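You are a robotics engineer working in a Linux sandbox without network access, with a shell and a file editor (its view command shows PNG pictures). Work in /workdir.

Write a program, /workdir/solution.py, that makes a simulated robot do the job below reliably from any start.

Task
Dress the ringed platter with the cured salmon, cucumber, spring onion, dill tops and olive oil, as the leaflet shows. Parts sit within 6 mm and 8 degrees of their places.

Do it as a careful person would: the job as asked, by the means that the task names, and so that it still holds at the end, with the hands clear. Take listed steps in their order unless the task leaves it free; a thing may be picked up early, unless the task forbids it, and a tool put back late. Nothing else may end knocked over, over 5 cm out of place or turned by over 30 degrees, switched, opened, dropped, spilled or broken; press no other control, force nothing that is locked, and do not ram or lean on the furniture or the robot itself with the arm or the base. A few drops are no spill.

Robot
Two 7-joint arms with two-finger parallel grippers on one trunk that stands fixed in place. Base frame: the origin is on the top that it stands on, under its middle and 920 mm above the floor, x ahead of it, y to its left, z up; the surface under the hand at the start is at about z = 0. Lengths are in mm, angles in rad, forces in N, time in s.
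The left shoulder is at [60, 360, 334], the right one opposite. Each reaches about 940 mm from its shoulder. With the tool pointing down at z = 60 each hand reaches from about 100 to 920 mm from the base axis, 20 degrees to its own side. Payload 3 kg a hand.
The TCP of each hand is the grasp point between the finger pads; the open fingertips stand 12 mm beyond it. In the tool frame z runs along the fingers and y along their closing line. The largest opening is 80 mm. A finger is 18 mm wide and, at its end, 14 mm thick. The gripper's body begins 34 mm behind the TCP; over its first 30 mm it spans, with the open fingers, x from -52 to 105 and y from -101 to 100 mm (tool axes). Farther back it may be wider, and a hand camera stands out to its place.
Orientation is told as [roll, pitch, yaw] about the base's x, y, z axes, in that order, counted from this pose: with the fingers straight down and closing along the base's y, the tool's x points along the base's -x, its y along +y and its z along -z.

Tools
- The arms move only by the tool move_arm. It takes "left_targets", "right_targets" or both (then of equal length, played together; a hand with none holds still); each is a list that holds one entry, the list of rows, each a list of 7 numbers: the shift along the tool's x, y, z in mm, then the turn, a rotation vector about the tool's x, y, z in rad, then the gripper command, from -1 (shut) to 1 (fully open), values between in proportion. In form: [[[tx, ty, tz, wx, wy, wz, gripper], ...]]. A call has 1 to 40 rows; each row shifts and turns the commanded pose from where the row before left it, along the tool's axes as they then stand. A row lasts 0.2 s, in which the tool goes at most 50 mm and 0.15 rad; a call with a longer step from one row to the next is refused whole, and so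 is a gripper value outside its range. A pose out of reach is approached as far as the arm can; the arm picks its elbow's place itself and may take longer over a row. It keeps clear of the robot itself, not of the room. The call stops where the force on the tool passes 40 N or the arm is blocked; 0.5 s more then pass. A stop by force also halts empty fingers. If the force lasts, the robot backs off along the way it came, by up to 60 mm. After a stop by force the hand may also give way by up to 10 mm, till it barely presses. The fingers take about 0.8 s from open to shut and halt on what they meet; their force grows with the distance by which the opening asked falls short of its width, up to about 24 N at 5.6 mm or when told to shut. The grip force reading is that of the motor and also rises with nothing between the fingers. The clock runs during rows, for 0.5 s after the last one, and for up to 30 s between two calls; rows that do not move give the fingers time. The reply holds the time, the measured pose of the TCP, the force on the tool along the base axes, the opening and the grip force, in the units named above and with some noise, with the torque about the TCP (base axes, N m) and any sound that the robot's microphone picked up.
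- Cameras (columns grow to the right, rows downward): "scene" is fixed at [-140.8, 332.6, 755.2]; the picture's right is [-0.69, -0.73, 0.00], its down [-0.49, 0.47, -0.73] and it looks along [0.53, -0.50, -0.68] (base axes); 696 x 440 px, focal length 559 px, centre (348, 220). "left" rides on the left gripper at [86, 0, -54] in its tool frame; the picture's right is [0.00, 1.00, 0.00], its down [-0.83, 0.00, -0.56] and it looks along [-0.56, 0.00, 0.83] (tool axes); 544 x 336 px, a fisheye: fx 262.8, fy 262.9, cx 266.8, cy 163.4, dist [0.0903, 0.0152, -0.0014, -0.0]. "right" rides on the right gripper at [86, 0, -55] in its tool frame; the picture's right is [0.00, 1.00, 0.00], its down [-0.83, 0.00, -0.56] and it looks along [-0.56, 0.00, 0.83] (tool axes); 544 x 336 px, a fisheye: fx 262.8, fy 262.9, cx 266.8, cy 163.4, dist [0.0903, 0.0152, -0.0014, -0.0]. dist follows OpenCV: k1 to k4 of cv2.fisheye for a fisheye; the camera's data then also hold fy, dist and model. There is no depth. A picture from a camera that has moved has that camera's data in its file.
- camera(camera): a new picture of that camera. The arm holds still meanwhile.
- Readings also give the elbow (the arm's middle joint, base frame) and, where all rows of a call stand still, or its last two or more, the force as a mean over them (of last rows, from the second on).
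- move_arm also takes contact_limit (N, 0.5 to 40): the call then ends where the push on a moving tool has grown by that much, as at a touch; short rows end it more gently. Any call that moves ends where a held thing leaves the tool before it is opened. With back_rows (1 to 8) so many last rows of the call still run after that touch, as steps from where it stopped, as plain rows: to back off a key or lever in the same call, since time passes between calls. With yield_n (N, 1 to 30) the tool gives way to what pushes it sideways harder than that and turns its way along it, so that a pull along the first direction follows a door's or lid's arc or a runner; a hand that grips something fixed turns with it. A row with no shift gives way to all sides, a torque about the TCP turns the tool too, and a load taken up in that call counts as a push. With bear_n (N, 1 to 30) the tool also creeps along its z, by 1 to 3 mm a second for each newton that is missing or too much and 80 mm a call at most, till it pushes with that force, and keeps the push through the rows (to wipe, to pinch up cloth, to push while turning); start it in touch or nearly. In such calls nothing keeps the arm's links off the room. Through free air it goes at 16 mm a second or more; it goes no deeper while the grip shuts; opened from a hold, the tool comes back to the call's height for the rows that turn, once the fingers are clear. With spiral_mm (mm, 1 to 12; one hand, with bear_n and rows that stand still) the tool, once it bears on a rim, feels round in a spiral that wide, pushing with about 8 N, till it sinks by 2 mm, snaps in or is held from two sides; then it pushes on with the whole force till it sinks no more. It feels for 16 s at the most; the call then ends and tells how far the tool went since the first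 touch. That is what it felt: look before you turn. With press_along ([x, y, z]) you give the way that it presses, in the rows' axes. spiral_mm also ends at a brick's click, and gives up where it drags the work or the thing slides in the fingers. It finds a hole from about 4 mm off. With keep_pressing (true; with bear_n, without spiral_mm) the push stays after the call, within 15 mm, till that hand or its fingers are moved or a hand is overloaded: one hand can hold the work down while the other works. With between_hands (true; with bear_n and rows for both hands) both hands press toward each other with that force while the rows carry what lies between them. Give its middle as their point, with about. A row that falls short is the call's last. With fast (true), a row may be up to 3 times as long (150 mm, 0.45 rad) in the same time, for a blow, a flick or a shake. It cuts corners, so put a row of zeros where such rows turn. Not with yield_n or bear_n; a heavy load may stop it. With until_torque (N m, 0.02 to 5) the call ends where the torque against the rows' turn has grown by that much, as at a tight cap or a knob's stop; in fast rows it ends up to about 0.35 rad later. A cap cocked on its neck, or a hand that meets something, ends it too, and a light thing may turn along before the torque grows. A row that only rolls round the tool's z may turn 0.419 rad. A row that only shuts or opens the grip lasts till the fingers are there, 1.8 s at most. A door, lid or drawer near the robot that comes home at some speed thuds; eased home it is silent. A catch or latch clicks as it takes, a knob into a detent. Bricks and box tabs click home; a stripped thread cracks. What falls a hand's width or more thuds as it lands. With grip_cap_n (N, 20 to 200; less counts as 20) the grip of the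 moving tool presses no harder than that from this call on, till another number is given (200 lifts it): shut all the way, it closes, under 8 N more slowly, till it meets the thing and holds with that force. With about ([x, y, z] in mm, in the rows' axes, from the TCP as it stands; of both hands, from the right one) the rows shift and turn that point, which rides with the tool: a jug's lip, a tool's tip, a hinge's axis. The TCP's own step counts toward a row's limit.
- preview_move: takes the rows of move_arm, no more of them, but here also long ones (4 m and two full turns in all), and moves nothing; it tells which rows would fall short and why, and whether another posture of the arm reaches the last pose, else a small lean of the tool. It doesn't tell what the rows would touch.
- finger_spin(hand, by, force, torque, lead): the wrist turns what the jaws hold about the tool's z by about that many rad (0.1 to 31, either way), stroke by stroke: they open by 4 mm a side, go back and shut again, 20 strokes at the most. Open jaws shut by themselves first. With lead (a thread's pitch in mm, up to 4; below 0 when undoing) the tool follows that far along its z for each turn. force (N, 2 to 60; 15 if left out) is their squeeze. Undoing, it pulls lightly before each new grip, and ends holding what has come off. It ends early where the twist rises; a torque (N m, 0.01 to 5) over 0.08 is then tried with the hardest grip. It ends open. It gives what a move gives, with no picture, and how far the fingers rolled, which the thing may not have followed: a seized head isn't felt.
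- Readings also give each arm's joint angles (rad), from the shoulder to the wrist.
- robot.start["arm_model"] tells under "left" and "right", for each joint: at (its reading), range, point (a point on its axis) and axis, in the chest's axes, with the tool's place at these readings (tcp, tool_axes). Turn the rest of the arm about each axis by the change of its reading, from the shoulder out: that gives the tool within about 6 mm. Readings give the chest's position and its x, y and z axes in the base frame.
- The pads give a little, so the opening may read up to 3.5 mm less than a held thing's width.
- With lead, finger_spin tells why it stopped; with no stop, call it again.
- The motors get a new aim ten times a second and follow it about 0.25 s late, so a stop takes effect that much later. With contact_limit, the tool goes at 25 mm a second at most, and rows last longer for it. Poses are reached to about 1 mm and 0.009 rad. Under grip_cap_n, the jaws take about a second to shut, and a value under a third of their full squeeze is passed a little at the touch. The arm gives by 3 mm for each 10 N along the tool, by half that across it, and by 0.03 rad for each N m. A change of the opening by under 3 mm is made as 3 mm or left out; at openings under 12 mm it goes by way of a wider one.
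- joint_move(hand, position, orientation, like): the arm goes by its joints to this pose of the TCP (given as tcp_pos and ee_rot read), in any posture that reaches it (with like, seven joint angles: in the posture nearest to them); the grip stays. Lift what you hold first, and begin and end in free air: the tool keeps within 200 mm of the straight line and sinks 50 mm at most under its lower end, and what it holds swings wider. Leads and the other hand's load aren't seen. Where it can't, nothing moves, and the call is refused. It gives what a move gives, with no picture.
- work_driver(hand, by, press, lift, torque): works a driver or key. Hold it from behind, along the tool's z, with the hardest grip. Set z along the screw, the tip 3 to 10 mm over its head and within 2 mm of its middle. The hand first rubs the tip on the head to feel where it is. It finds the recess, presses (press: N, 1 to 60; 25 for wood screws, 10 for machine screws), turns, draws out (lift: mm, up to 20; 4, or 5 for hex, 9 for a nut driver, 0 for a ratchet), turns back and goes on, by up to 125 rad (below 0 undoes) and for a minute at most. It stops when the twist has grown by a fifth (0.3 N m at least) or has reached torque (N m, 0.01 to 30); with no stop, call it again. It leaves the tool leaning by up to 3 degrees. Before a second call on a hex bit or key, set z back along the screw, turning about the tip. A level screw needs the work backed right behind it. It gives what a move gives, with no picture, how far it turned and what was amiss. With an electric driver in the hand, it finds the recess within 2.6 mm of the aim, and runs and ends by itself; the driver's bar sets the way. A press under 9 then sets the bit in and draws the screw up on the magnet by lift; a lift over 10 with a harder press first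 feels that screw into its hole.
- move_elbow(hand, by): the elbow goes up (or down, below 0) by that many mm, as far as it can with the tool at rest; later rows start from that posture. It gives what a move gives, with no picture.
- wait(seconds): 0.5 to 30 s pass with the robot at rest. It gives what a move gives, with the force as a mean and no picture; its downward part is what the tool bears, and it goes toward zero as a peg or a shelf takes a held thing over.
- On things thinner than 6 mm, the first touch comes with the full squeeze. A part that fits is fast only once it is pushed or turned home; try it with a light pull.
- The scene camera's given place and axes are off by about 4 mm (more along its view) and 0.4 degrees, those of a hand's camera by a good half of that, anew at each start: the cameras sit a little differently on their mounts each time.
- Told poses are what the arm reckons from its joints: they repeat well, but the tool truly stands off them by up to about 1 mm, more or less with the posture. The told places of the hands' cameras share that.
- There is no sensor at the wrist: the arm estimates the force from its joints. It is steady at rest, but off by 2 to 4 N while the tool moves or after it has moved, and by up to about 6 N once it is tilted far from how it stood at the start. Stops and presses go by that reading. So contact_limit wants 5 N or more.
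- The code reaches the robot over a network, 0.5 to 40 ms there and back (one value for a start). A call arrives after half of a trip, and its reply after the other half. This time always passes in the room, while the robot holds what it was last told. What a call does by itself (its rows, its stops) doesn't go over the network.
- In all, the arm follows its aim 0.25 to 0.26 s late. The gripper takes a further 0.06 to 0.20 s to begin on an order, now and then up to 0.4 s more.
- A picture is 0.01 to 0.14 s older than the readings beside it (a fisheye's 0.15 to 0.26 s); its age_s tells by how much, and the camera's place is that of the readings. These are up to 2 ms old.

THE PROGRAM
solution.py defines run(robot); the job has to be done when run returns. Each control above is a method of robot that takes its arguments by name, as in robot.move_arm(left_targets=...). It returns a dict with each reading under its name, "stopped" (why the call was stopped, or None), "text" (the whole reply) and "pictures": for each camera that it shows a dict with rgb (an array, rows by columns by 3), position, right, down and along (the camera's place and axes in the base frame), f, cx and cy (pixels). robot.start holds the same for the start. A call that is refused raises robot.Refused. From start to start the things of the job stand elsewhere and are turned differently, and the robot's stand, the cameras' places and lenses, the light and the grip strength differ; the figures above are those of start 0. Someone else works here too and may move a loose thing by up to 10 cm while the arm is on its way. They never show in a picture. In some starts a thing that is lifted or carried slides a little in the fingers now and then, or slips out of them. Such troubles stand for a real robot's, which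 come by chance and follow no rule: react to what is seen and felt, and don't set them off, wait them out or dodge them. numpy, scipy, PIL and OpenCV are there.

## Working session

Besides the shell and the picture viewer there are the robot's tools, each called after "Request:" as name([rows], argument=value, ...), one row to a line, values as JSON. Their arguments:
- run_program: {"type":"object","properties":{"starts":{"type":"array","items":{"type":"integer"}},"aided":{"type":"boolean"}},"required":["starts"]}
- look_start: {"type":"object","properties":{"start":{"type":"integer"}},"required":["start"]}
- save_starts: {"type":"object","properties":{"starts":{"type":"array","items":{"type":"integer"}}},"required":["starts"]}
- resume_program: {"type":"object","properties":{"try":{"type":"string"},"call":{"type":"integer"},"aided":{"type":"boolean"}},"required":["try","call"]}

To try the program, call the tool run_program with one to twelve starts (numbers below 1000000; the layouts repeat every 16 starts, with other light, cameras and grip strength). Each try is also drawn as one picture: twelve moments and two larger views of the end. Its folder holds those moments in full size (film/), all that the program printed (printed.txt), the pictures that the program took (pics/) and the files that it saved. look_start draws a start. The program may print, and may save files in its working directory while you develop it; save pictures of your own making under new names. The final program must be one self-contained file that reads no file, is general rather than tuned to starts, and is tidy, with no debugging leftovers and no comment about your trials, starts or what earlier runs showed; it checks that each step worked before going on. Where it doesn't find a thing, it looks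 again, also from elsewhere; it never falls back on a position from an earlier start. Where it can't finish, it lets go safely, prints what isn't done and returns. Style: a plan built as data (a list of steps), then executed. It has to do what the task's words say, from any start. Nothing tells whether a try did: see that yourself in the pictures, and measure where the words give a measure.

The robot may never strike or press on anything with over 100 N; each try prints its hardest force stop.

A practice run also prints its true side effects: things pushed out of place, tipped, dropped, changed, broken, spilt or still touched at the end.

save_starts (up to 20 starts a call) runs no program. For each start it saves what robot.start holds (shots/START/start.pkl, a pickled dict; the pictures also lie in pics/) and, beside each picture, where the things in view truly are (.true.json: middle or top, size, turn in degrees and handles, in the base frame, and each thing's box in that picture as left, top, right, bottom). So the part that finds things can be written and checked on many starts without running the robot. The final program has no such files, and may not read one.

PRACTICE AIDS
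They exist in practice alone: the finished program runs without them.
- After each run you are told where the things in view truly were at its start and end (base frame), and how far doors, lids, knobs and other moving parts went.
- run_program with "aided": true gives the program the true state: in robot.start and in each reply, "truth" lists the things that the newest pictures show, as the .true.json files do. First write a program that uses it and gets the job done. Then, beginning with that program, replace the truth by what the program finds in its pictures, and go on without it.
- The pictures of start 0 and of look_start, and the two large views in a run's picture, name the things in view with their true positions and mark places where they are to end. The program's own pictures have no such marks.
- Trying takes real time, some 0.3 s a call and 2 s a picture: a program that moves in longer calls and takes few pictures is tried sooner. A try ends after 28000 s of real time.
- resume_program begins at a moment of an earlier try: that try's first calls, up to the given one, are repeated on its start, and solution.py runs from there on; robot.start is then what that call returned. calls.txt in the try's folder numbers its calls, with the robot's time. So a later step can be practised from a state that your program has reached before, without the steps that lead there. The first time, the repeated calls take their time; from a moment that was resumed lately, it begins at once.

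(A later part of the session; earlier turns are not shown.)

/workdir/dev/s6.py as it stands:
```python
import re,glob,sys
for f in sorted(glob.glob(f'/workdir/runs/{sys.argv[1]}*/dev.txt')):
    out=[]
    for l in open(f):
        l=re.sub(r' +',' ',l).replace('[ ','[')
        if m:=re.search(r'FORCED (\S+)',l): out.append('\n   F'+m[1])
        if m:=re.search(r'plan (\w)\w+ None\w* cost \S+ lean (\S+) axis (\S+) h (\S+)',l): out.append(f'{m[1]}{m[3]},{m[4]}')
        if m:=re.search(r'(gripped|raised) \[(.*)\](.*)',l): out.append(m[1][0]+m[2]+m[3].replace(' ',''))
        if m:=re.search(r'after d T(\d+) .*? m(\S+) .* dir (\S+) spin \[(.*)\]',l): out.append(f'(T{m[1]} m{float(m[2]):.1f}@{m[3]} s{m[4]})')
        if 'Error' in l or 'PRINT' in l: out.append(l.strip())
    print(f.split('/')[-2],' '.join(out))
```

```bash
cd /workdir/dev; cat src/85_cook.py
```

```text
# ---------------------------------------------------------------- dressing the platter

# A part of this kind goes on that ring (None: the middle one), into that part, at that height.
Step = namedtuple("Step", "kind ring into level")
CUP_RINGS, CURL_RINGS = (0, 2, 4), (1, 3, 5)
CUP_FLOOR = PLATTER_FLOOR + 9.0
PLAN = [
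    Step(OIL, None, None, PLATTER_FLOOR),
    *(Step(CUP, ring, None, PLATTER_FLOOR) for ring in CUP_RINGS),
    *(Step(CURL, ring, None, PLATTER_FLOOR) for ring in CURL_RINGS),
    *(Step(SALMON, ring, CUP, CUP_FLOOR) for ring in CUP_RINGS),
    *(Step(ONION, ring, CURL, PLATTER_FLOOR) for ring in CURL_RINGS),
    *(Step(DILL, ring, SALMON, CUP_FLOOR) for ring in CUP_RINGS),
]
ATTEMPTS, RAISINGS = 9, 3
HOVER = 7.0   # how far above its receiver a part waits to be lined up
PLACE_TOLERANCE, TILT_TOLERANCE = 5.5, 7 * DEG  # those asked for, less the error of measuring
# A dill top that is let go in the middle of its hole falls askew, so its stem is laid along the
# hole's wall on its heavy side. Roll and cup are set off the other way to make up for that.
DILL_OFFSET = 3.3
SET_OFF = {CUP: 1.2, SALMON: 4.0}
HEAD_TOLERANCE = 3.2  # how far its head may then seem to be from above the stem's place
LOW_HOVER = 2.0     # how far above the floor a roll or a dill top is moved aside
SHOWING_SPOTS = [(150, 0, 150), (150, 60, 160), (100, 30, 200), (60, 90, 200)]  # from the platter
GENTLE_STEP = 3.05  # the least step by which the fingers open


def describe(step):
    ring = "the middle ring" if step.ring is None else f"ring {step.ring + 1}"
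    return f"the {step.kind.name} on {ring}"


class Cook:
    """Carries out the steps of a plan."""

    def __init__(self, robot, plan):
        self.scene = Scene()
        self.arms = right, left = [Arm(robot, side, self.scene) for side in ("right", "left")]
        right.other, left.other = left, right
        self.lookout = Lookout(self.arms, self.scene)
        self.attempts = dict.fromkeys(plan, 0)

    def carry_out(self):
        self.lookout.survey()
        while due := self.due_steps():
            self.attempt(due[0])
            if not self.due_steps():
                self.lookout.look_over_platter()

    def due_steps(self):
        return [step for step, attempts in self.attempts.items()
                if attempts < ATTEMPTS and not self.is_done(step)
                and (step.into is None or self.receiver(step))]

    def is_done(self, step):
        return any(part.step == step for part in self.scene.parts)

    def receiver(self, step):
        return next((part for part in self.scene.parts
                     if part.step and part.step[:2] == (step.into, step.ring)), None)

    def place(self, step):
        """Where the leaflet wants the foot of the step's part."""
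        offset = 0 if step.ring is None else RING_CIRCLE * heading(step.ring * np.pi / 3)
        return carried(self.scene.platter, (offset + step.level * UP)[None])[0]

    def aim(self, step):
        return self.place(step) + SET_OFF.get(step.kind, 0) * self.scene.platter[:3, 0]

    def seat(self, step):
        """Where the foot has to go to enter its receiver."""
        receiver = self.receiver(step)
        if receiver is None:
            return Seat(self.aim(step), RING_TOP - step.level)
        top = receiver.at(receiver.kind.height)
        foot = np.r_[top[:2], step.level]
        inward = unit(self.place(step) - foot - self.scene.platter[:3, 0])
        return Seat(foot, top[2] - step.level, inward if step.kind is DILL else None)

    def fulfils(self, part, step):
        off = part.middle - self.place(step) - part.kind.height / 2 * UP
        return norm(off[:2]) < PLACE_TOLERANCE and off[2] < 3 and part.tilt < TILT_TOLERANCE

    def occupant(self, step):
        """The loose part that stands in the step's place, freshly measured, or None."""
        for part in self.scene.loose_parts(step.kind):
            if (norm(part.foot - self.place(step)) < 15
                    and measure_seated(part, self.lookout.views_round(part.middle), self.scene)):
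                return part
        return None

    def can_seat(self, arm, step):
        return (arm.load.kind is step.kind
                and find_delivery(arm, arm.q, arm.load, arm.opening, self.seat(step)) is not None)

    def attempt(self, step):
        self.attempts[step] += 1
        if any(arm.load and not self.can_seat(arm, step) for arm in self.arms):
            self.empty_hands()
        try:
            holder = next((arm for arm in self.arms if arm.load), None) or self.fetch(step)
            if holder:
                self.deliver(holder, step)
        except Setback as setback:
            print(f"{describe(step)}: {setback}")
            self.notice_losses(step)
            if self.attempts[step] % 3 == 0:
                self.empty_hands()

    def fetch(self, step):
        """Get a part for the step into a hand that can seat it, and return that arm.

        Returns None if a part turns out to sit in the step's place already.
        """
        if step.kind is DILL:
            self.lookout.measure_from_above(self.receiver(step))
        seat = self.seat(step)
        near = seat.foot
        for _ in range(4):
            part = self.occupant(step) or self.lookout.find(step.kind, near)
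            if self.fulfils(part, step):
                part.step = step
                return None
            part.failures += 1
            grasp = self.choose_grasp(part, seat)
            self.take(part, grasp)
            if grasp.goal is seat:
                return grasp.arm
            near = self.put_down(grasp.arm, grasp.goal).middle
        raise Setback("it does not come to lie handy")

    def choose_grasp(self, part, seat):
        """The best grasp; with narrower margins only for a part that has had its other chances."""
        for cramped in (False, True)[:1 + (part.failures > 2)]:
            self.scene.cramped = cramped
            if grasp := plan_grasp(self.arms, part, seat):
                return grasp
        raise Setback(f"no hand can take the {part.kind.name} where it is")

    def grip(self, part, grasp):
        """Close the fingers on the part. Returns the free tool pose from which they came."""
        arm, scene, name = grasp.arm, self.scene, part.kind.name
        arm.take_the_floor()
        arm.travel(grasp.approach.posture)
        view, top = arm.look(), arm.tool
        seen, agreement = fit(part, [view], scene, LEVEL, [part])
        shift = (seen.middle - part.middle) * (agreement > FAIR_AGREEMENT)
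        if part.kind.slender:  # one view tells its place only across the line of sight
            across = unit(np.cross(part.axis, view.eye - part.middle) * [1, 1, 0])
            shift = across * (shift @ across)
        if is_gone(part, [view], scene) or norm(shift) > 5:
            raise Setback(f"the {name} is not where it was")
        target = shifted(grasp.approach.tool, shift)
        try:
            arm.set_gap(grasp.holds.opening)
            arm.move(shifted(target, unit(grasp.approach.way) * (part.kind.radius + 15)))
            if arm.move(target) > 2:
                raise Setback(f"the fingers met something on their way to the {name}")
            arm.squeeze(grasp.holds)
        except Setback:
            arm.move(top)
            raise
        part.foot = part.foot + shift
        return top

    def take(self, part, grasp):
        arm = grasp.arm
        arm.shunned.append(grasp.approach.tool)  # unless it works out
        top = self.grip(part, grasp)
        arm.load, arm.opening = centred(part.moved(inverse(arm.tool))), grasp.holds.opening
        self.scene.parts.remove(part)
        arm.move(top)
        arm.check_grip()
        arm.shunned.pop()

    def bring(self, arm, goal):
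        """Carry the load to the free point above the goal."""
        delivery = find_delivery(arm, arm.q, arm.load, arm.opening, goal)
        if delivery is None:
            raise Setback(f"the {arm.side} hand cannot set its part down as it holds it")
        arm.take_the_floor()
        arm.travel(delivery.posture)
        arm.check_grip()
        return delivery

    def release(self, arm, way, gently):
        while gently and arm.asked_gap < arm.opening - 2 * GENTLE_STEP:
            arm.set_gap(arm.asked_gap + GENTLE_STEP)
            arm.rest()
        arm.set_gap(arm.opening)
        arm.move(shifted(arm.tool, way))
        arm.set_gap(80)

    def let_go(self, arm, way):
        """Open the fingers, draw back, and enter the part in the scene."""
        part, arm.load = arm.load.moved(arm.tool), None
        self.scene.parts.append(part)
        self.release(arm, way, gently=part.kind is DILL)
        return part

    def put_down(self, arm, goal):
        delivery = self.bring(arm, goal)
        arm.move(delivery.tool)
        return self.let_go(arm, delivery.way)

    def deliver(self, arm, step):
        """Seat the load, with the other hand's camera helping, and check the result."""
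        seat, watchers = self.seat(step), []
        if step.kind is DILL:
            self.show_load(arm)
        delivery = self.bring(arm, seat)
        try:
            if step.kind is DILL:
                self.plant(arm, step, delivery.tool)
            else:
                watchers = self.post_watcher(arm, delivery, seat.foot + (seat.depth + 10) * UP)
                self.insert(arm, step, delivery.tool, watchers)
        except Setback:
            if not arm.has_grip():
                arm.set_gap(arm.opening)
            arm.move(shifted(delivery.tool, delivery.way))
            raise
        if not self.verify(self.let_go(arm, delivery.way), step, watchers):
            raise Setback("it does not sit in its place")

    def show_load(self, arm):
        """Hold the load up beyond the platter, and measure it with both cameras at right angles."""
        spots = self.scene.platter[:3, 3] + SHOWING_SPOTS
        own_side = np.sign(arm.chain.shoulder[1])
        tools = np.concatenate([Seat(spot, 0).tools(arm, arm.load)[0] for spot in spots])
        costs = 12 * angle_between(tools[:, :3, 0] * [1, 1, 0], heading(own_side * 40 * DEG)) ** 2
        arm.take_the_floor()
        arm.travel_to_any(tools, costs + np.linspace(0, 6, len(tools)))
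        arm.check_grip()
        across = arm.tool[:3, 1] * -np.sign(own_side * arm.tool[1, 1])
        arm.other.go_to_see(arm.load.moved(arm.tool).at(20), 190, 88 * DEG, (), [across])
        self.measure_load(arm, self.lookout.platter_views([arm, arm.other]))

    def post_watcher(self, arm, delivery, point):
        """Aim the other hand's camera at the point, from its own side. Returns who can see it."""
        watcher, watchers = arm.other, [arm]
        side = unit((watcher.chain.shoulder - point) * [1, 1, 0])
        across = arm.tool[:3, 1] * np.sign(arm.tool[:3, 1] @ side)
        near_by = (watcher.tool[:3, 3] - point) * [1, 1, 0]
        arm.claimed = arm.chain.follow(arm.q[None], -delivery.way, 2)[0][0]
        for distance, slant, toward in ((240, 60, side + 0.7 * across), (280, 45, side),
                                        (380, 50, near_by)):
            with suppress(Setback):
                watcher.go_to_see(point, distance, slant * DEG, (), [toward])
                watchers.append(watcher)
                break
        arm.claimed = []
        return watchers

    def insert(self, arm, step, planned, watchers):
        """Line the load up just above its receiver, and lower it in."""
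        height = (self.seat(step).depth + HOVER) * UP
        for _ in range(4):
            arm.check_grip()
            views = self.lookout.platter_views(watchers)
            self.measure_load(arm, views)
            target = self.line_up(arm, step, planned, views)
            correction = norm((shifted(target, height) - arm.tool)[:3, 3])
            arm.move(shifted(target, height))
            if correction < 2.5:
                break
        if step.kind is ONION:
            foot = arm.load.foot
            arm.move(shifted(target, height - 2 * HOVER * UP))
            self.measure_load(arm, self.lookout.platter_views(watchers))
            if norm(arm.load.foot - foot) > 5:
                raise Setback("it has missed the hole")
        if step.kind is SALMON:
            self.lower(arm, shifted(target, LOW_HOVER * UP))
            target = shifted(target, self.aim(step) - self.seat(step).foot)
            arm.move(shifted(target, LOW_HOVER * UP))
        self.lower(arm, target)

    def plant(self, arm, step, planned):
        """Lower a dill top into its roll by stages, as long as it stays put in the fingers."""
        seat = self.seat(step)
        for height in (2 * HOVER, HOVER / 2):
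            target = self.line_up(arm, step, planned, self.lookout.platter_views([arm]))
            arm.move(shifted(target, (seat.depth + height) * UP))
        for height in (seat.depth - HOVER, LOW_HOVER):
            arm.check_unshifted()
            self.lower(arm, shifted(target, height * UP))
        self.stand_against_wall(arm, target, seat.foot, bushy_side(arm.load.moved(target)))
        arm.check_grip()

    def lower(self, arm, target):
        short = arm.move(target)
        arm.check_grip()
        if short > 2.5:
            raise Setback(f"it stopped {short:.0f} mm above its seat")

    def stand_against_wall(self, arm, centred_tool, foot, side):
        """Slide a dill top's foot to the wall of its hole, plant it, and let the head follow."""
        foot_first = pose(foot + DILL_OFFSET * side, turn(unit(np.cross(side, UP)), DEG))
        target = foot_first @ pose(-foot) @ centred_tool
        for shift in (LOW_HOVER * UP, -1.5 * UP, side - 1.5 * UP):
            arm.move(shifted(target, shift))

    def line_up(self, arm, step, planned, views):
        """The tool pose near `planned` that seats the load, if the views show its receiver."""
        receiver = self.receiver(step)
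        with_load = replace(self.scene, parts=self.scene.parts + [arm.load.moved(arm.tool)])
        if receiver and is_gone(receiver, views, with_load):
            receiver.step = None
            raise Setback(f"the {receiver.kind.name} is not where it was")
        rotation = swing(planned[:3, :3] @ arm.load.axis, UP) @ planned[:3, :3]
        foot = self.seat(step).foot + 0.7 * UP
        target = pose(foot - rotation @ arm.load.foot - arm.error, rotation)
        change = inverse(planned) @ target
        if (norm(change[:3, 3]) > 15 or norm(rotation_vector(change[:3, :3])) > 14 * DEG
                or not arm.fits_at(target)):
            raise Setback("it has shifted in the fingers")
        return target

    def measure_load(self, arm, views):
        """Bring up to date how the part sits in the fingers; it may have slid or swung there."""
        tool = shifted(arm.tool, arm.error)
        guess = arm.load.moved(tool)
        precise = guess.kind.slender and len(views) > 1
        held, agreement = found = fit(guess, views, self.scene, HELD if precise else SLID)
        if agreement < 0.3 or not precise and norm(held.middle - guess.middle) < 2.5:
            held = guess
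        if agreement < (0.6 if precise else 0.3) and guess.kind is not OIL:
            swings = pose(rotation=turn(np.eye(3)[1], np.arange(-60, 61, 15) * DEG))
            fits = [fit(arm.load.moved(frame), views, self.scene, ROUGH) for frame in tool @ swings]
            counts = [agreeing_edges(*entry, views, self.scene) * (entry[1] > 0.6) for entry in fits]
            if max(counts) > agreeing_edges(*found, views, self.scene) + 35:
                held = fits[np.argmax(counts)][0]
        arm.load = held.moved(inverse(tool))

    def verify(self, part, step, watchers=()):
        """Count the step as done if the part is seen to sit in its place, at once or close by."""
        def sits(views):
            return measure_seated(part, views, self.scene) and self.fulfils(part, step)

        if step.kind is DILL:
            self.straighten(part, step)
        elif (watchers and sits(self.lookout.platter_views(watchers))
              or sits(close_views := self.lookout.views_round(part.middle))):
            part.step = step
        elif step.into:
            measure_seated(self.receiver(step), close_views, self.scene)
        return self.is_done(step)

    def straighten(self, dill, step):
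        """Count the step as done if the dill top stands in its roll, and raise it if it leans."""
        roll = self.receiver(step)
        for raisings in range(RAISINGS + 1):
            if raisings:
                with suppress(Setback):
                    self.stand_up(dill, roll)
            views = self.lookout.views_of_planted(roll)
            measure_seated(roll, views, self.scene)
            astray = measure_planted(dill, roll, views)
            dill.step = None if astray is None else step
            if astray is None or astray < HEAD_TOLERANCE:
                return
        print(f"May still lean: {describe(step)}")

    def stand_up(self, dill, roll):
        """Take a leaning dill top by its head and plant it anew, without drawing it out."""
        arm, approach, holds, _, _ = plan_regrip(self.arms, dill)
        arm.take_the_floor()
        arm.travel(approach.posture)
        self.lookout.platter_views([arm])
        tool, arm.opening = shifted(approach.tool, -arm.error), holds.opening
        raising = pose(roll.foot, swing(dill.axis, UP)) @ pose(-dill.foot)
        arm.set_gap(holds.opening)
        with suppress(Setback):
            if arm.move(tool) < 2:
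                arm.squeeze(holds)
                self.stand_against_wall(arm, raising @ tool, roll.foot, bushy_side(dill))
        self.release(arm, approach.way, gently=True)

    def notice_losses(self, step):
        """Look for any part that has left the fingers, and for the platter if it has moved."""
        if self.lookout.platter_lost:
            self.lookout.find_platter_again()
        for arm in self.arms:
            if arm.load and not arm.has_grip():
                fallen, arm.load = arm.load.moved(arm.tool), None
                arm.set_gap(80)
                with suppress(Setback):
                    if not self.has_fallen_into_place(fallen, step):
                        self.lookout.search_round(fallen.middle)

    def has_fallen_into_place(self, fallen, step):
        part = replace(fallen, foot=self.seat(step).foot, axis=UP)
        self.scene.parts.append(part)
        with suppress(Setback):
            self.verify(part, step)
        if part.step is None:
            self.scene.parts.remove(part)
        return self.is_done(step)

    def empty_hands(self):
        """Set down what the hands hold: on a free spot, or else right where they are."""
        for arm in self.arms:
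            for standing in (True, False):
                if arm.load and not (standing and arm.load.kind.slender):
                    with suppress(Setback):
                        self.put_down(arm, Stopover(free_spots(arm, arm.load), standing))
            if arm.load:
                way = arm.headroom() * UP
                arm.move(shifted(arm.tool, -way))
                self.let_go(arm, way)

    def step_back(self):
        self.empty_hands()
        for arm in self.arms:
            with suppress(Setback):
                arm.take_the_floor()


def run(robot):
    cook = Cook(robot, PLAN)
    try:
        cook.carry_out()
    except Setback as setback:
        print(f"Stopping: {setback}")
    cook.step_back()
    for step in PLAN:
        if not cook.is_done(step):
            print(f"Not done: {describe(step)}")
```

Request:
run_program(starts=[205,207,209,211,213,214], aided=true)

```text
start 205: the program ran to its end; ended at 1546 s after 1093 calls; force stops 0; side effects: none; picture: runs/063_start205/film.png
truly, at the start (base frame, mm): ringed platter middle [350.0, -120.0, 7.0], turned -90.0 degrees; cucumber cup middle [212.0, 159.0, 21.0], turned -90.0 degrees; salmon roll middle [183.0, -313.0, 23.0], turned -119.0 degrees; dill top middle [596.0, 86.0, 6.0], turned 79.0 degrees; cucumber ribbon curl middle [420.0, 134.0, 14.0], turned 51.0 degrees; spring onion brush middle [495.0, 138.0, 37.0], turned -90.0 degrees; cucumber cup middle [212.0, 95.0, 21.0], turned -65.0 degrees; salmon roll middle [426.0, -305.0, 15.0], turned 102.0 degrees; dill top middle [339.0, 148.0, 6.0], turned 43.0 degrees; cucumber ribbon curl middle [394.0, 53.0, 14.0], turned -173.0 degrees; spring onion brush middle [495.0, 74.0, 37.0], turned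 -90.0 degrees; cucumber cup middle [189.0, -72.0, 13.0], turned -80.0 degrees; salmon roll middle [512.0, -102.0, 15.0], turned 33.0 degrees; dill top middle [612.0, 193.0, 6.0], turned 138.0 degrees; cucumber ribbon curl middle [320.0, 43.0, 18.0], turned -99.0 degrees; spring onion brush middle [495.0, 10.0, 37.0], turned -90.0 degrees
truly, at the end (base frame, mm): ringed platter middle [350.0, -120.0, 7.0], turned -90.0 degrees; salmon roll middle [183.0, -313.0, 23.0], turned -119.0 degrees; dill top middle [596.0, 86.0, 6.0], turned 79.0 degrees; cucumber ribbon curl middle [420.0, 134.0, 14.0], turned 51.0 degrees; spring onion brush middle [495.0, 138.0, 37.0], turned -90.0 degrees; salmon roll middle [315.0, -183.0, 33.0], turned 152.0 degrees; dill top middle [315.0, -188.0, 54.0], turned -78.0 degrees; cucumber ribbon curl middle [394.0, 53.0, 14.0], turned -173.0 degrees; spring onion brush middle [495.0, 74.0, 37.0], turned -90.0 degrees; cucumber cup middle [315.0, -181.0, 22.0], turned -99.0 degrees; salmon roll middle [512.0, -102.0, 15.0], turned 33.0 degrees; dill top middle [612.0, 193.0, 6.0], turned 138.0 degrees; cucumber ribbon curl middle [320.0, 43.0, 18.0], turned -99.0 degrees; spring onion brush middle [495.0, 10.0, 37.0], turned -90.0 degrees; olive oil dish middle [365.0, -400.0, 22.0], turned 142.0 degrees; red lid middle [362.0, 715.0, 99.0], turned -100.0 degrees
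139 views 1420 s

start 207: the program ran to its end; ended at 1584 s after 1160 calls; force stops 0; side effects: none; picture: runs/063_start207/film.png
truly, at the start (base frame, mm): ringed platter middle [350.0, -120.0, 7.0], turned -90.0 degrees; cucumber cup middle [212.0, 159.0, 21.0], turned -90.0 degrees; salmon roll middle [489.0, -283.0, 15.0], turned -1.0 degrees; dill top middle [593.0, 116.0, 6.0], turned 75.0 degrees; cucumber ribbon curl middle [280.0, 130.0, 22.0], turned -177.0 degrees; spring onion brush middle [498.0, 138.0, 37.0], turned -89.0 degrees; cucumber cup middle [386.0, 153.0, 13.0], turned 90.0 degrees; salmon roll middle [260.0, -343.0, 23.0], turned -169.0 degrees; dill top middle [397.0, 70.0, 6.0], turned 69.0 degrees; cucumber ribbon curl middle [180.0, -173.0, 14.0], turned 61.0 degrees; spring onion brush middle [499.0, 74.0, 37.0], turned -89.0 degrees; cucumber cup middle [187.0, 45.0, 21.0], turned 44.0 degrees; salmon roll middle [444.0, -300.0, 15.0], turned 175.0 degrees; dill top middle [525.0, -221.0, 6.0], turned -118.0 degrees; cucumber ribbon curl middle [312.0, 47.0, 20.0], turned -11.0 degrees; spring onion brush middle [501.0, 10.0, 37.0], turned -89.0 degrees
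truly, at the end (base frame, mm): ringed platter middle [350.0, -120.0, 7.0], turned -90.0 degrees; cucumber cup middle [212.0, 159.0, 21.0], turned -90.0 degrees; salmon roll middle [419.0, -124.0, 33.0], turned 15.0 degrees; cucumber ribbon curl middle [280.0, 130.0, 22.0], turned -177.0 degrees; spring onion brush middle [498.0, 138.0, 37.0], turned -89.0 degrees; cucumber cup middle [418.0, -123.0, 22.0], turned 39.0 degrees; salmon roll middle [260.0, -343.0, 23.0], turned -169.0 degrees; dill top middle [397.0, 70.0, 6.0], turned 69.0 degrees; cucumber ribbon curl middle [180.0, -173.0, 14.0], turned 61.0 degrees; cucumber cup middle [187.0, 45.0, 21.0], turned 44.0 degrees; salmon roll middle [444.0, -300.0, 15.0], turned 175.0 degrees; dill top middle [416.0, -128.0, 54.0], turned -108.0 degrees; cucumber ribbon curl middle [312.0, 47.0, 20.0], turned -11.0 degrees; olive oil dish middle [486.0, -364.0, 14.0], turned -29.0 degrees; red lid middle [362.0, 715.0, 99.0], turned -100.0 degrees; tonic bottle middle [394.0, 653.0, 103.0], turned -65.0 degrees
the salmon roll on ring 1: it has slipped out of the fingers
155 views 1438 s

start 209: the program ran to its end; ended at 1581 s after 1113 calls; force stops 0; side effects: none; picture: runs/063_start209/film.png
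truly, at the start (base frame, mm): ringed platter middle [350.0, -120.0, 7.0], turned -90.0 degrees; cucumber cup middle [175.0, -95.0, 13.0], turned -100.0 degrees; salmon roll middle [248.0, -438.0, 15.0], turned 76.0 degrees; dill top middle [548.0, 189.0, 6.0], turned 168.0 degrees; cucumber ribbon curl middle [273.0, 159.0, 22.0], turned -90.0 degrees; spring onion brush middle [495.0, 138.0, 37.0], turned -90.0 degrees; cucumber cup middle [190.0, 149.0, 21.0], turned -101.0 degrees; salmon roll middle [203.0, -200.0, 15.0], turned -179.0 degrees; dill top middle [393.0, 139.0, 6.0], turned 6.0 degrees; cucumber ribbon curl middle [337.0, 94.0, 14.0], turned -174.0 degrees; spring onion brush middle [495.0, 74.0, 37.0], turned -90.0 degrees; cucumber cup middle [420.0, 41.0, 13.0], turned -56.0 degrees; salmon roll middle [242.0, -323.0, 23.0], turned -83.0 degrees; dill top middle [512.0, -203.0, 6.0], turned -102.0 degrees; cucumber ribbon curl middle [378.0, -281.0, 22.0], turned 80.0 degrees; spring onion brush middle [495.0, 10.0, 37.0], turned -90.0 degrees
truly, at the end (base frame, mm): ringed platter middle [350.0, -120.0, 7.0], turned -90.0 degrees; cucumber cup middle [175.0, -95.0, 13.0], turned -100.0 degrees; salmon roll middle [248.0, -438.0, 15.0], turned 76.0 degrees; dill top middle [548.0, 189.0, 6.0], turned 168.0 degrees; cucumber ribbon curl middle [273.0, 159.0, 22.0], turned -90.0 degrees; spring onion brush middle [495.0, 138.0, 37.0], turned -90.0 degrees; salmon roll middle [414.0, -122.0, 33.0], turned -168.0 degrees; dill top middle [393.0, 139.0, 6.0], turned 6.0 degrees; cucumber ribbon curl middle [337.0, 94.0, 14.0], turned -174.0 degrees; spring onion brush middle [495.0, 74.0, 37.0], turned -90.0 degrees; cucumber cup middle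 [416.0, -121.0, 22.0], turned -76.0 degrees; salmon roll middle [242.0, -323.0, 23.0], turned -83.0 degrees; dill top middle [409.0, -123.0, 54.0], turned -146.0 degrees; cucumber ribbon curl middle [378.0, -281.0, 22.0], turned 80.0 degrees; spring onion brush middle [495.0, 10.0, 37.0], turned -90.0 degrees; olive oil dish middle [447.0, -310.0, 14.0], turned 7.0 degrees
145 views 1398 s

start 211: the program ran to its end; ended at 1584 s after 1139 calls; force stops 0; side effects: none; picture: runs/063_start211/film.png
truly, at the start (base frame, mm): ringed platter middle [346.0, -125.0, 7.0], turned -90.0 degrees; cucumber cup middle [424.0, 61.0, 13.0], turned 153.0 degrees; salmon roll middle [481.0, -317.0, 15.0], turned -171.0 degrees; dill top middle [588.0, 167.0, 6.0], turned -166.0 degrees; cucumber ribbon curl middle [432.0, 153.0, 14.0], turned -95.0 degrees; spring onion brush middle [495.0, 138.0, 37.0], turned -90.0 degrees; cucumber cup middle [212.0, 95.0, 21.0], turned -65.0 degrees; salmon roll middle [235.0, -407.0, 23.0], turned 20.0 degrees; dill top middle [359.0, 98.0, 6.0], turned -152.0 degrees; cucumber ribbon curl middle [313.0, 158.0, 19.0], turned -178.0 degrees; spring onion brush middle [495.0, 74.0, 37.0], turned -90.0 degrees; cucumber cup middle [212.0, 31.0, 21.0], turned -40.0 degrees; salmon roll middle [316.0, -367.0, 23.0], turned -130.0 degrees; dill top middle [356.0, 30.0, 6.0], turned -147.0 degrees; cucumber ribbon curl middle [175.0, -90.0, 14.0], turned -85.0 degrees; spring onion brush middle [495.0, 10.0, 37.0], turned -90.0 degrees
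truly, at the end (base frame, mm): ringed platter middle [346.0, -125.0, 7.0], turned -90.0 degrees; cucumber cup middle [424.0, 61.0, 13.0], turned 153.0 degrees; salmon roll middle [481.0, -317.0, 15.0], turned -171.0 degrees; dill top middle [588.0, 167.0, 6.0], turned -166.0 degrees; cucumber ribbon curl middle [432.0, 153.0, 14.0], turned -95.0 degrees; spring onion brush middle [495.0, 138.0, 37.0], turned -90.0 degrees; cucumber cup middle [212.0, 95.0, 21.0], turned -65.0 degrees; salmon roll middle [235.0, -407.0, 23.0], turned 20.0 degrees; dill top middle [359.0, 98.0, 6.0], turned -152.0 degrees; cucumber ribbon curl middle [313.0, 158.0, 19.0], turned -178.0 degrees; spring onion brush middle [495.0, 74.0, 37.0], turned -90.0 degrees; cucumber cup middle [311.0, -186.0, 22.0], turned -81.0 degrees; salmon roll middle [310.0, -188.0, 33.0], turned -111.0 degrees; dill top middle [307.0, -191.0, 54.0], turned -122.0 degrees; cucumber ribbon curl middle [175.0, -90.0, 14.0], turned -85.0 degrees; spring onion brush middle [495.0, 10.0, 37.0], turned -90.0 degrees
145 views 1431 s

start 213: the program ran to its end; ended at 1562 s after 1108 calls; force stops 0; side effects: none; picture: runs/063_start213/film.png
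truly, at the start (base frame, mm): ringed platter middle [350.0, -120.0, 7.0], turned -90.0 degrees; cucumber cup middle [363.0, 144.0, 13.0], turned 175.0 degrees; salmon roll middle [179.0, -99.0, 15.0], turned 8.0 degrees; dill top middle [428.0, 150.0, 6.0], turned -105.0 degrees; cucumber ribbon curl middle [409.0, 71.0, 14.0], turned 41.0 degrees; spring onion brush middle [495.0, 138.0, 37.0], turned -90.0 degrees; cucumber cup middle [191.0, 129.0, 21.0], turned 127.0 degrees; salmon roll middle [176.0, -186.0, 15.0], turned -40.0 degrees; dill top middle [591.0, 118.0, 6.0], turned 120.0 degrees; cucumber ribbon curl middle [273.0, 95.0, 22.0], turned -20.0 degrees; spring onion brush middle [495.0, 74.0, 37.0], turned -90.0 degrees; cucumber cup middle [212.0, 31.0, 21.0], turned -40.0 degrees; salmon roll middle [514.0, -208.0, 15.0], turned 169.0 degrees; dill top middle [443.0, -309.0, 6.0], turned -94.0 degrees; cucumber ribbon curl middle [273.0, 31.0, 22.0], turned 50.0 degrees; spring onion brush middle [495.0, 10.0, 37.0], turned -90.0 degrees
truly, at the end (base frame, mm): ringed platter middle [350.0, -120.0, 7.0], turned -90.0 degrees; cucumber cup middle [363.0, 144.0, 13.0], turned 175.0 degrees; salmon roll middle [316.0, -66.0, 33.0], turned 34.0 degrees; dill top middle [312.0, -70.0, 54.0], turned -98.0 degrees; cucumber ribbon curl middle [409.0, 71.0, 14.0], turned 41.0 degrees; spring onion brush middle [495.0, 138.0, 37.0], turned -90.0 degrees; cucumber cup middle [191.0, 129.0, 21.0], turned 127.0 degrees; salmon roll middle [176.0, -186.0, 15.0], turned -40.0 degrees; dill top middle [591.0, 118.0, 6.0], turned 120.0 degrees; cucumber ribbon curl middle [273.0, 95.0, 22.0], turned -20.0 degrees; spring onion brush middle [495.0,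 74.0, 37.0], turned -90.0 degrees; cucumber cup middle [317.0, -64.0, 22.0], turned -117.0 degrees; salmon roll middle [514.0, -208.0, 15.0], turned 169.0 degrees; dill top middle [443.0, -309.0, 6.0], turned -94.0 degrees; cucumber ribbon curl middle [273.0, 31.0, 22.0], turned 50.0 degrees; spring onion brush middle [495.0, 10.0, 37.0], turned -90.0 degrees
145 views 1402 s

start 214: the program ran to its end; ended at 1568 s after 1133 calls; force stops 0; side effects: none; picture: runs/063_start214/film.png
truly, at the start (base frame, mm): ringed platter middle [350.0, -320.0, 7.0], turned -90.0 degrees; cucumber cup middle [193.0, -296.0, 13.0], turned -80.0 degrees; salmon roll middle [304.0, -565.0, 23.0], turned 128.0 degrees; dill top middle [425.0, -144.0, 6.0], turned -48.0 degrees; cucumber ribbon curl middle [357.0, -138.0, 14.0], turned -79.0 degrees; spring onion brush middle [509.0, -48.0, 37.0], turned -89.0 degrees; salmon roll middle [186.0, -406.0, 15.0], turned -117.0 degrees; dill top middle [433.0, -51.0, 6.0], turned 95.0 degrees; cucumber ribbon curl middle [342.0, -58.0, 14.0], turned 106.0 degrees; spring onion brush middle [510.0, -112.0, 37.0], turned -89.0 degrees; cucumber cup middle [174.0, -162.0, 20.0], turned -74.0 degrees; salmon roll middle [495.0, -596.0, 15.0], turned -75.0 degrees; dill top middle [527.0, -269.0, 6.0], turned 154.0 degrees; cucumber ribbon curl middle [273.0, -169.0, 22.0], turned 50.0 degrees; spring onion brush middle [511.0, -176.0, 37.0], turned -89.0 degrees; olive oil dish middle [468.0, -498.0, 14.0], turned -144.0 degrees
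truly, at the end (base frame, mm): ringed platter middle [350.0, -320.0, 7.0], turned -90.0 degrees; cucumber cup middle [416.0, -322.0, 22.0], turned 107.0 degrees; salmon roll middle [304.0, -565.0, 23.0], turned 128.0 degrees; dill top middle [425.0, -144.0, 6.0], turned -48.0 degrees; cucumber ribbon curl middle [357.0, -138.0, 14.0], turned -79.0 degrees; spring onion brush middle [509.0, -48.0, 37.0], turned -89.0 degrees; salmon roll middle [416.0, -324.0, 33.0], turned -66.0 degrees; dill top middle [433.0, -51.0, 6.0], turned 95.0 degrees; cucumber ribbon curl middle [342.0, -58.0, 14.0], turned 106.0 degrees; spring onion brush middle [510.0, -112.0, 37.0], turned -89.0 degrees; cucumber cup middle [174.0, -162.0, 20.0], turned -74.0 degrees; salmon roll middle [495.0, -596.0, 15.0], turned -75.0 degrees; dill top middle [416.0, -325.0, 54.0], turned -106.0 degrees; cucumber ribbon curl middle [273.0, -169.0, 22.0], turned 50.0 degrees; spring onion brush middle [511.0, -176.0, 37.0], turned -89.0 degrees; olive oil dish middle [468.0, -498.0, 14.0], turned -144.0 degrees
142 views 1449 s
```

```bash
cd /workdir/dev; python3 s6.py 063
```

```text
063_start205 (T2 m2.5@16 s-1) 
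   F0 (T9 m4.6@10 s5) l-6,58 g10 r6F6.2 (T8 m6.2@88 s12) l6,58 g10 r3F6.5 (T3 m3.3@31 s10) 
   F-60 (T9 m6.0@-36 s-5) l-12,58 g8 r2F3.2 (T2 m1.9@3 s-1) 
   F180 (T7 m7.4@138 s0) l6,58 g8 r4F3.5 (T4 m2.1@25 s1) 
   F120 (T9 m6.5@88 s-2) l6,58 g10 r7F2.6 (T7 m5.2@0 s-2) 
   F0 (T9 m4.9@5 s5) l-6,58 g9 r3F2.8 (T3 m3.6@42 s3) 
   F60 (T9 m5.9@44 s2) l-6,58 g10 r2F2.6 (T2 m2.0@12 s24) 
   F120 (T8 m7.8@119 s0) l6,58 g9 r6F2.8 (T7 m3.6@17 s-2) 
   F60 (T9 m5.3@40 s3) l-6,58 g10 r3F5.3 (T4 m2.4@-10 s3) 
   F-120 (T9 m6.2@-96 s-2) l-6,58 g9 r6F5.3 (T4 m4.3@68 s-1) 
   F-120 (T8 m6.4@-117 s0) l-6,58 g8 r10F2.7 (T8 m6.1@71 s4) l6,58 g10 r5F5.1 (T4 m3.2@34 s5) 1546 v139 PRINT 139 views 1420 s
063_start207 234 v37 PRINT the salmon roll on ring 1: it has slipped out of the fingers (T8 m7.3@88 s-1) l6,58 g9 r1F4.0 (T2 m4.8@36 s0) 
   F-60 (T9 m5.2@-34 s-3) r18,58 g9 r1F4.9 (T2 m3.3@23 s0) 
   F0 (T8 m6.8@15 s3) r12,58 g9 r1F4.3 (T3 m2.7@23 s1) 
   F60 (T9 m7.7@56 s0) l-6,58 g10 r2F4.5 (T7 m6.7@121 s22) 
   F120 (T8 m6.7@101 s-2) l6,58 g9 r3F5.0 (T4 m3.3@33 s-2) 
   F-60 (T9 m6.2@-36 s-5) r12,58 g9 r1F4.3 (T3 m2.6@-4 s0) 
   F120 (T9 m7.3@87 s2) l6,58 g9 r3F4.3 (T3 m3.9@-17 s-5) 
   F120 (T9 m8.0@90 s3) l6,58 g10 r4F3.4 (T7 m6.9@117 s-3) 
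   F60 (T9 m6.7@55 s-7) r6,58 g9 r1F4.6 (T4 m5.0@17 s-1) 
   F60 (T9 m7.2@32 s1) l-6,58 g10 r2F1.4 (T2 m3.9@11 s17) 
   F60 (T9 m6.7@53 s0) l-6,58 g9 r2F4.3 (T3 m2.6@8 s0) 
   F-120 (T9 m6.8@-78 s3) l-6,58 g8 r2F2.1 (T4 m3.8@0 s-1) 1584 v155 PRINT 155 views 1438 s
063_start209 (T5 m3.1@9 s-1) 
   F60 (T9 m5.6@38 s1) l6,58 g10 r3F5.4 (T6 m6.7@114 s7) 
   F120 (T8 m7.4@103 s0) l-6,58 g9 r2F4.2 (T4 m3.9@-33 s-1) 
   F-120 (T9 m6.1@-71 s-1) l6,58 g7 r2F5.1 (T2 m1.9@4 s-1) 
   F60 (T9 m5.4@42 s1) l6,58 g10 r2F4.5 (T4 m2.0@36 s2) 
   F-120 (T9 m6.9@-85 s-1) l6,58 g7 r2F1.7 (T3 m1.5@25 s0) 
   F120 (T8 m6.9@106 s0) l-6,58 g9 r2F5.1 (T2 m1.7@-1 s0) 
   F180 (T9 m7.3@162 s-1) r-6,58 g8 r2F4.5 (T2 m2.6@25 s0) 
   F0 (T8 m4.6@8 s5) l12,58 g9 r3F2.4 (T3 m3.9@-1 s2) 
   F120 (T9 m6.2@90 s5) l-6,58 g9 r2F1.8 (T4 m3.0@5 s-2) 
   F0 (T9 m4.8@18 s3) l6,58 g9 r2F3.8 (T3 m2.5@-1 s0) 
   F180 (T9 m5.2@150 s9) r6,58 g8 r3F2.8 (T7 m4.9@84 s-2) 
   F-120 (T9 m6.8@-140 s9) l-6,58 g9 r2F1.9 (T3 m4.2@4 s0) 1581 v145 PRINT 145 views 1398 s
063_start211 (T2 m2.7@16 s0) 
   F180 (T9 m6.8@124 s2) l6,58 g9 r3F6.7 (T6 m5.9@59 s0) 
   F180 (T9 m6.7@117 s6) l6,58 g8 r2F5.9 (T2 m5.1@-1 s0) 
   F60 (T9 m6.2@32 s-2) l-6,58 g10 r3F3.1 (T3 m3.7@44 s1) 
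   F0 (T9 m6.1@18 s4) l-6,58 g9 r3F2.6 (T5 m4.1@29 s3) 
   F0 (T9 m6.8@21 s6) l-6,58 g9 r2F5.1 (T5 m3.9@42 s0) 
   F-60 (T9 m6.5@-38 s2) l-12,58 g9 r3F2.9 (T3 m2.7@17 s-1) 
   F0 (T9 m7.0@7 s3) l-6,58 g9 r2F3.6 (T3 m2.9@-7 s1) 
   F-60 (T9 m4.8@-42 s-1) l-12,58 g9 r3F2.4 (T3 m3.6@-3 s-1) 
   F120 (T9 m6.3@80 s-1) l6,58 g11 r2F4.2 (T2 m2.7@14 s-2) 
   F180 (T9 m5.5@158 s0) l6,58 g8 r4F6.6 (T5 m5.4@58 s0) 
   F60 (T9 m6.4@42 s-3) l-6,58 g10 r3F6.0 (T2 m4.0@49 s-1) 
   F60 (T9 m5.9@35 s0) l-6,58 g9 r2F6.9 (T2 m3.0@29 s2) 1584 v145 PRINT 145 views 1431 s
063_start213 (T4 m1.9@9 s-2) 
   F-60 (T9 m4.5@-42 s-2) l12,58 g8 r3F4.1 (T4 m1.6@9 s-1) 
   F180 (T9 m8.6@143 s5) l-6,58 g8 r3F2.3 (T3 m1.4@20 s-1) 
   F60 (T9 m6.0@58 s-2) l6,58 g10 r3F4.4 (T3 m1.8@29 s18) 
   F120 (T9 m8.3@92 s-1) l6,58 g9 r1F3.7 (T2 m1.8@28 s1) 
   F-60 (T9 m4.7@-49 s2) l-6,58 g8 r1F1.7 (T2 m2.5@41 s1) 
   F0 (T8 m4.6@35 s10) l-6,58 g9 r1F3.9 (T6 m7.0@84 s2) 
   F0 (T9 m6.7@44 s16) l-6,58 g9 r3F1.9 (T4 m1.9@9 s1) 
   F-60 (T8 m3.1@-24 s3) l-6,58 g8 r1F2.1 (T1 m2.6@44 s-1) 
   F-120 (T9 m6.9@-136 s3) l6,58 g8 r2F1.7 (T3 m5.0@70 s0) 
   F120 (T7 m7.6@99 s1) l6,58 g8 r2F3.8 (T3 m1.9@7 s-1) 
   F120 (T8 m7.5@102 s1) l6,58 g8 r4F3.6 (T4 m3.3@22 s-1) 
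   F120 (T8 m7.9@93 s0) l6,58 g8 r1F4.4 (T2 m2.0@19 s-1) 1562 v145 PRINT 145 views 1402 s
063_start214 (T3 m2.7@16 s-1) 
   F0 (T7 m6.0@12 s3) l-6,58 g9 r1F1.7 (T1 m2.8@31 s0) 
   F0 (T7 m6.3@21 s5) l-6,58 g9 r3F4.0 (T3 m4.2@16 s-1) 
   F180 (T9 m7.0@147 s7) l6,58 g9 r2F1.6 (T3 m3.4@7 s-1) 
   F0 (T7 m5.2@10 s4) l-12,58 g9 r1F2.4 (T3 m4.5@7 s1) 
   F-120 (T9 m8.6@-81 s1) l-6,58 g8 r2F3.4 (T2 m2.9@18 s1) 
   F180 (T9 m7.7@151 s3) l6,58 g9 r3F3.9 (T4 m5.1@-22 s0) 
   F-60 (T9 m6.1@-35 s1) l-12,58 g9 r4F3.1 (T5 m3.2@3 s2) 
   F0 (T7 m5.5@-4 s1) l-12,58 g8 r2F1.5 (T3 m2.3@19 s0) 
   F60 (T9 m5.4@39 s-2) r18,58 g10 r3F1.7 (T5 m4.7@55 s5) 
   F180 (T9 m7.1@135 s5) l6,58 g9 r2F2.3 (T4 m5.2@-30 s-1) 
   F-120 (T9 m8.5@-86 s1) l-12,58 g8 r4F3.8 (T8 m5.2@78 s0) 1568 v142 PRINT 142 views 1449 s
```

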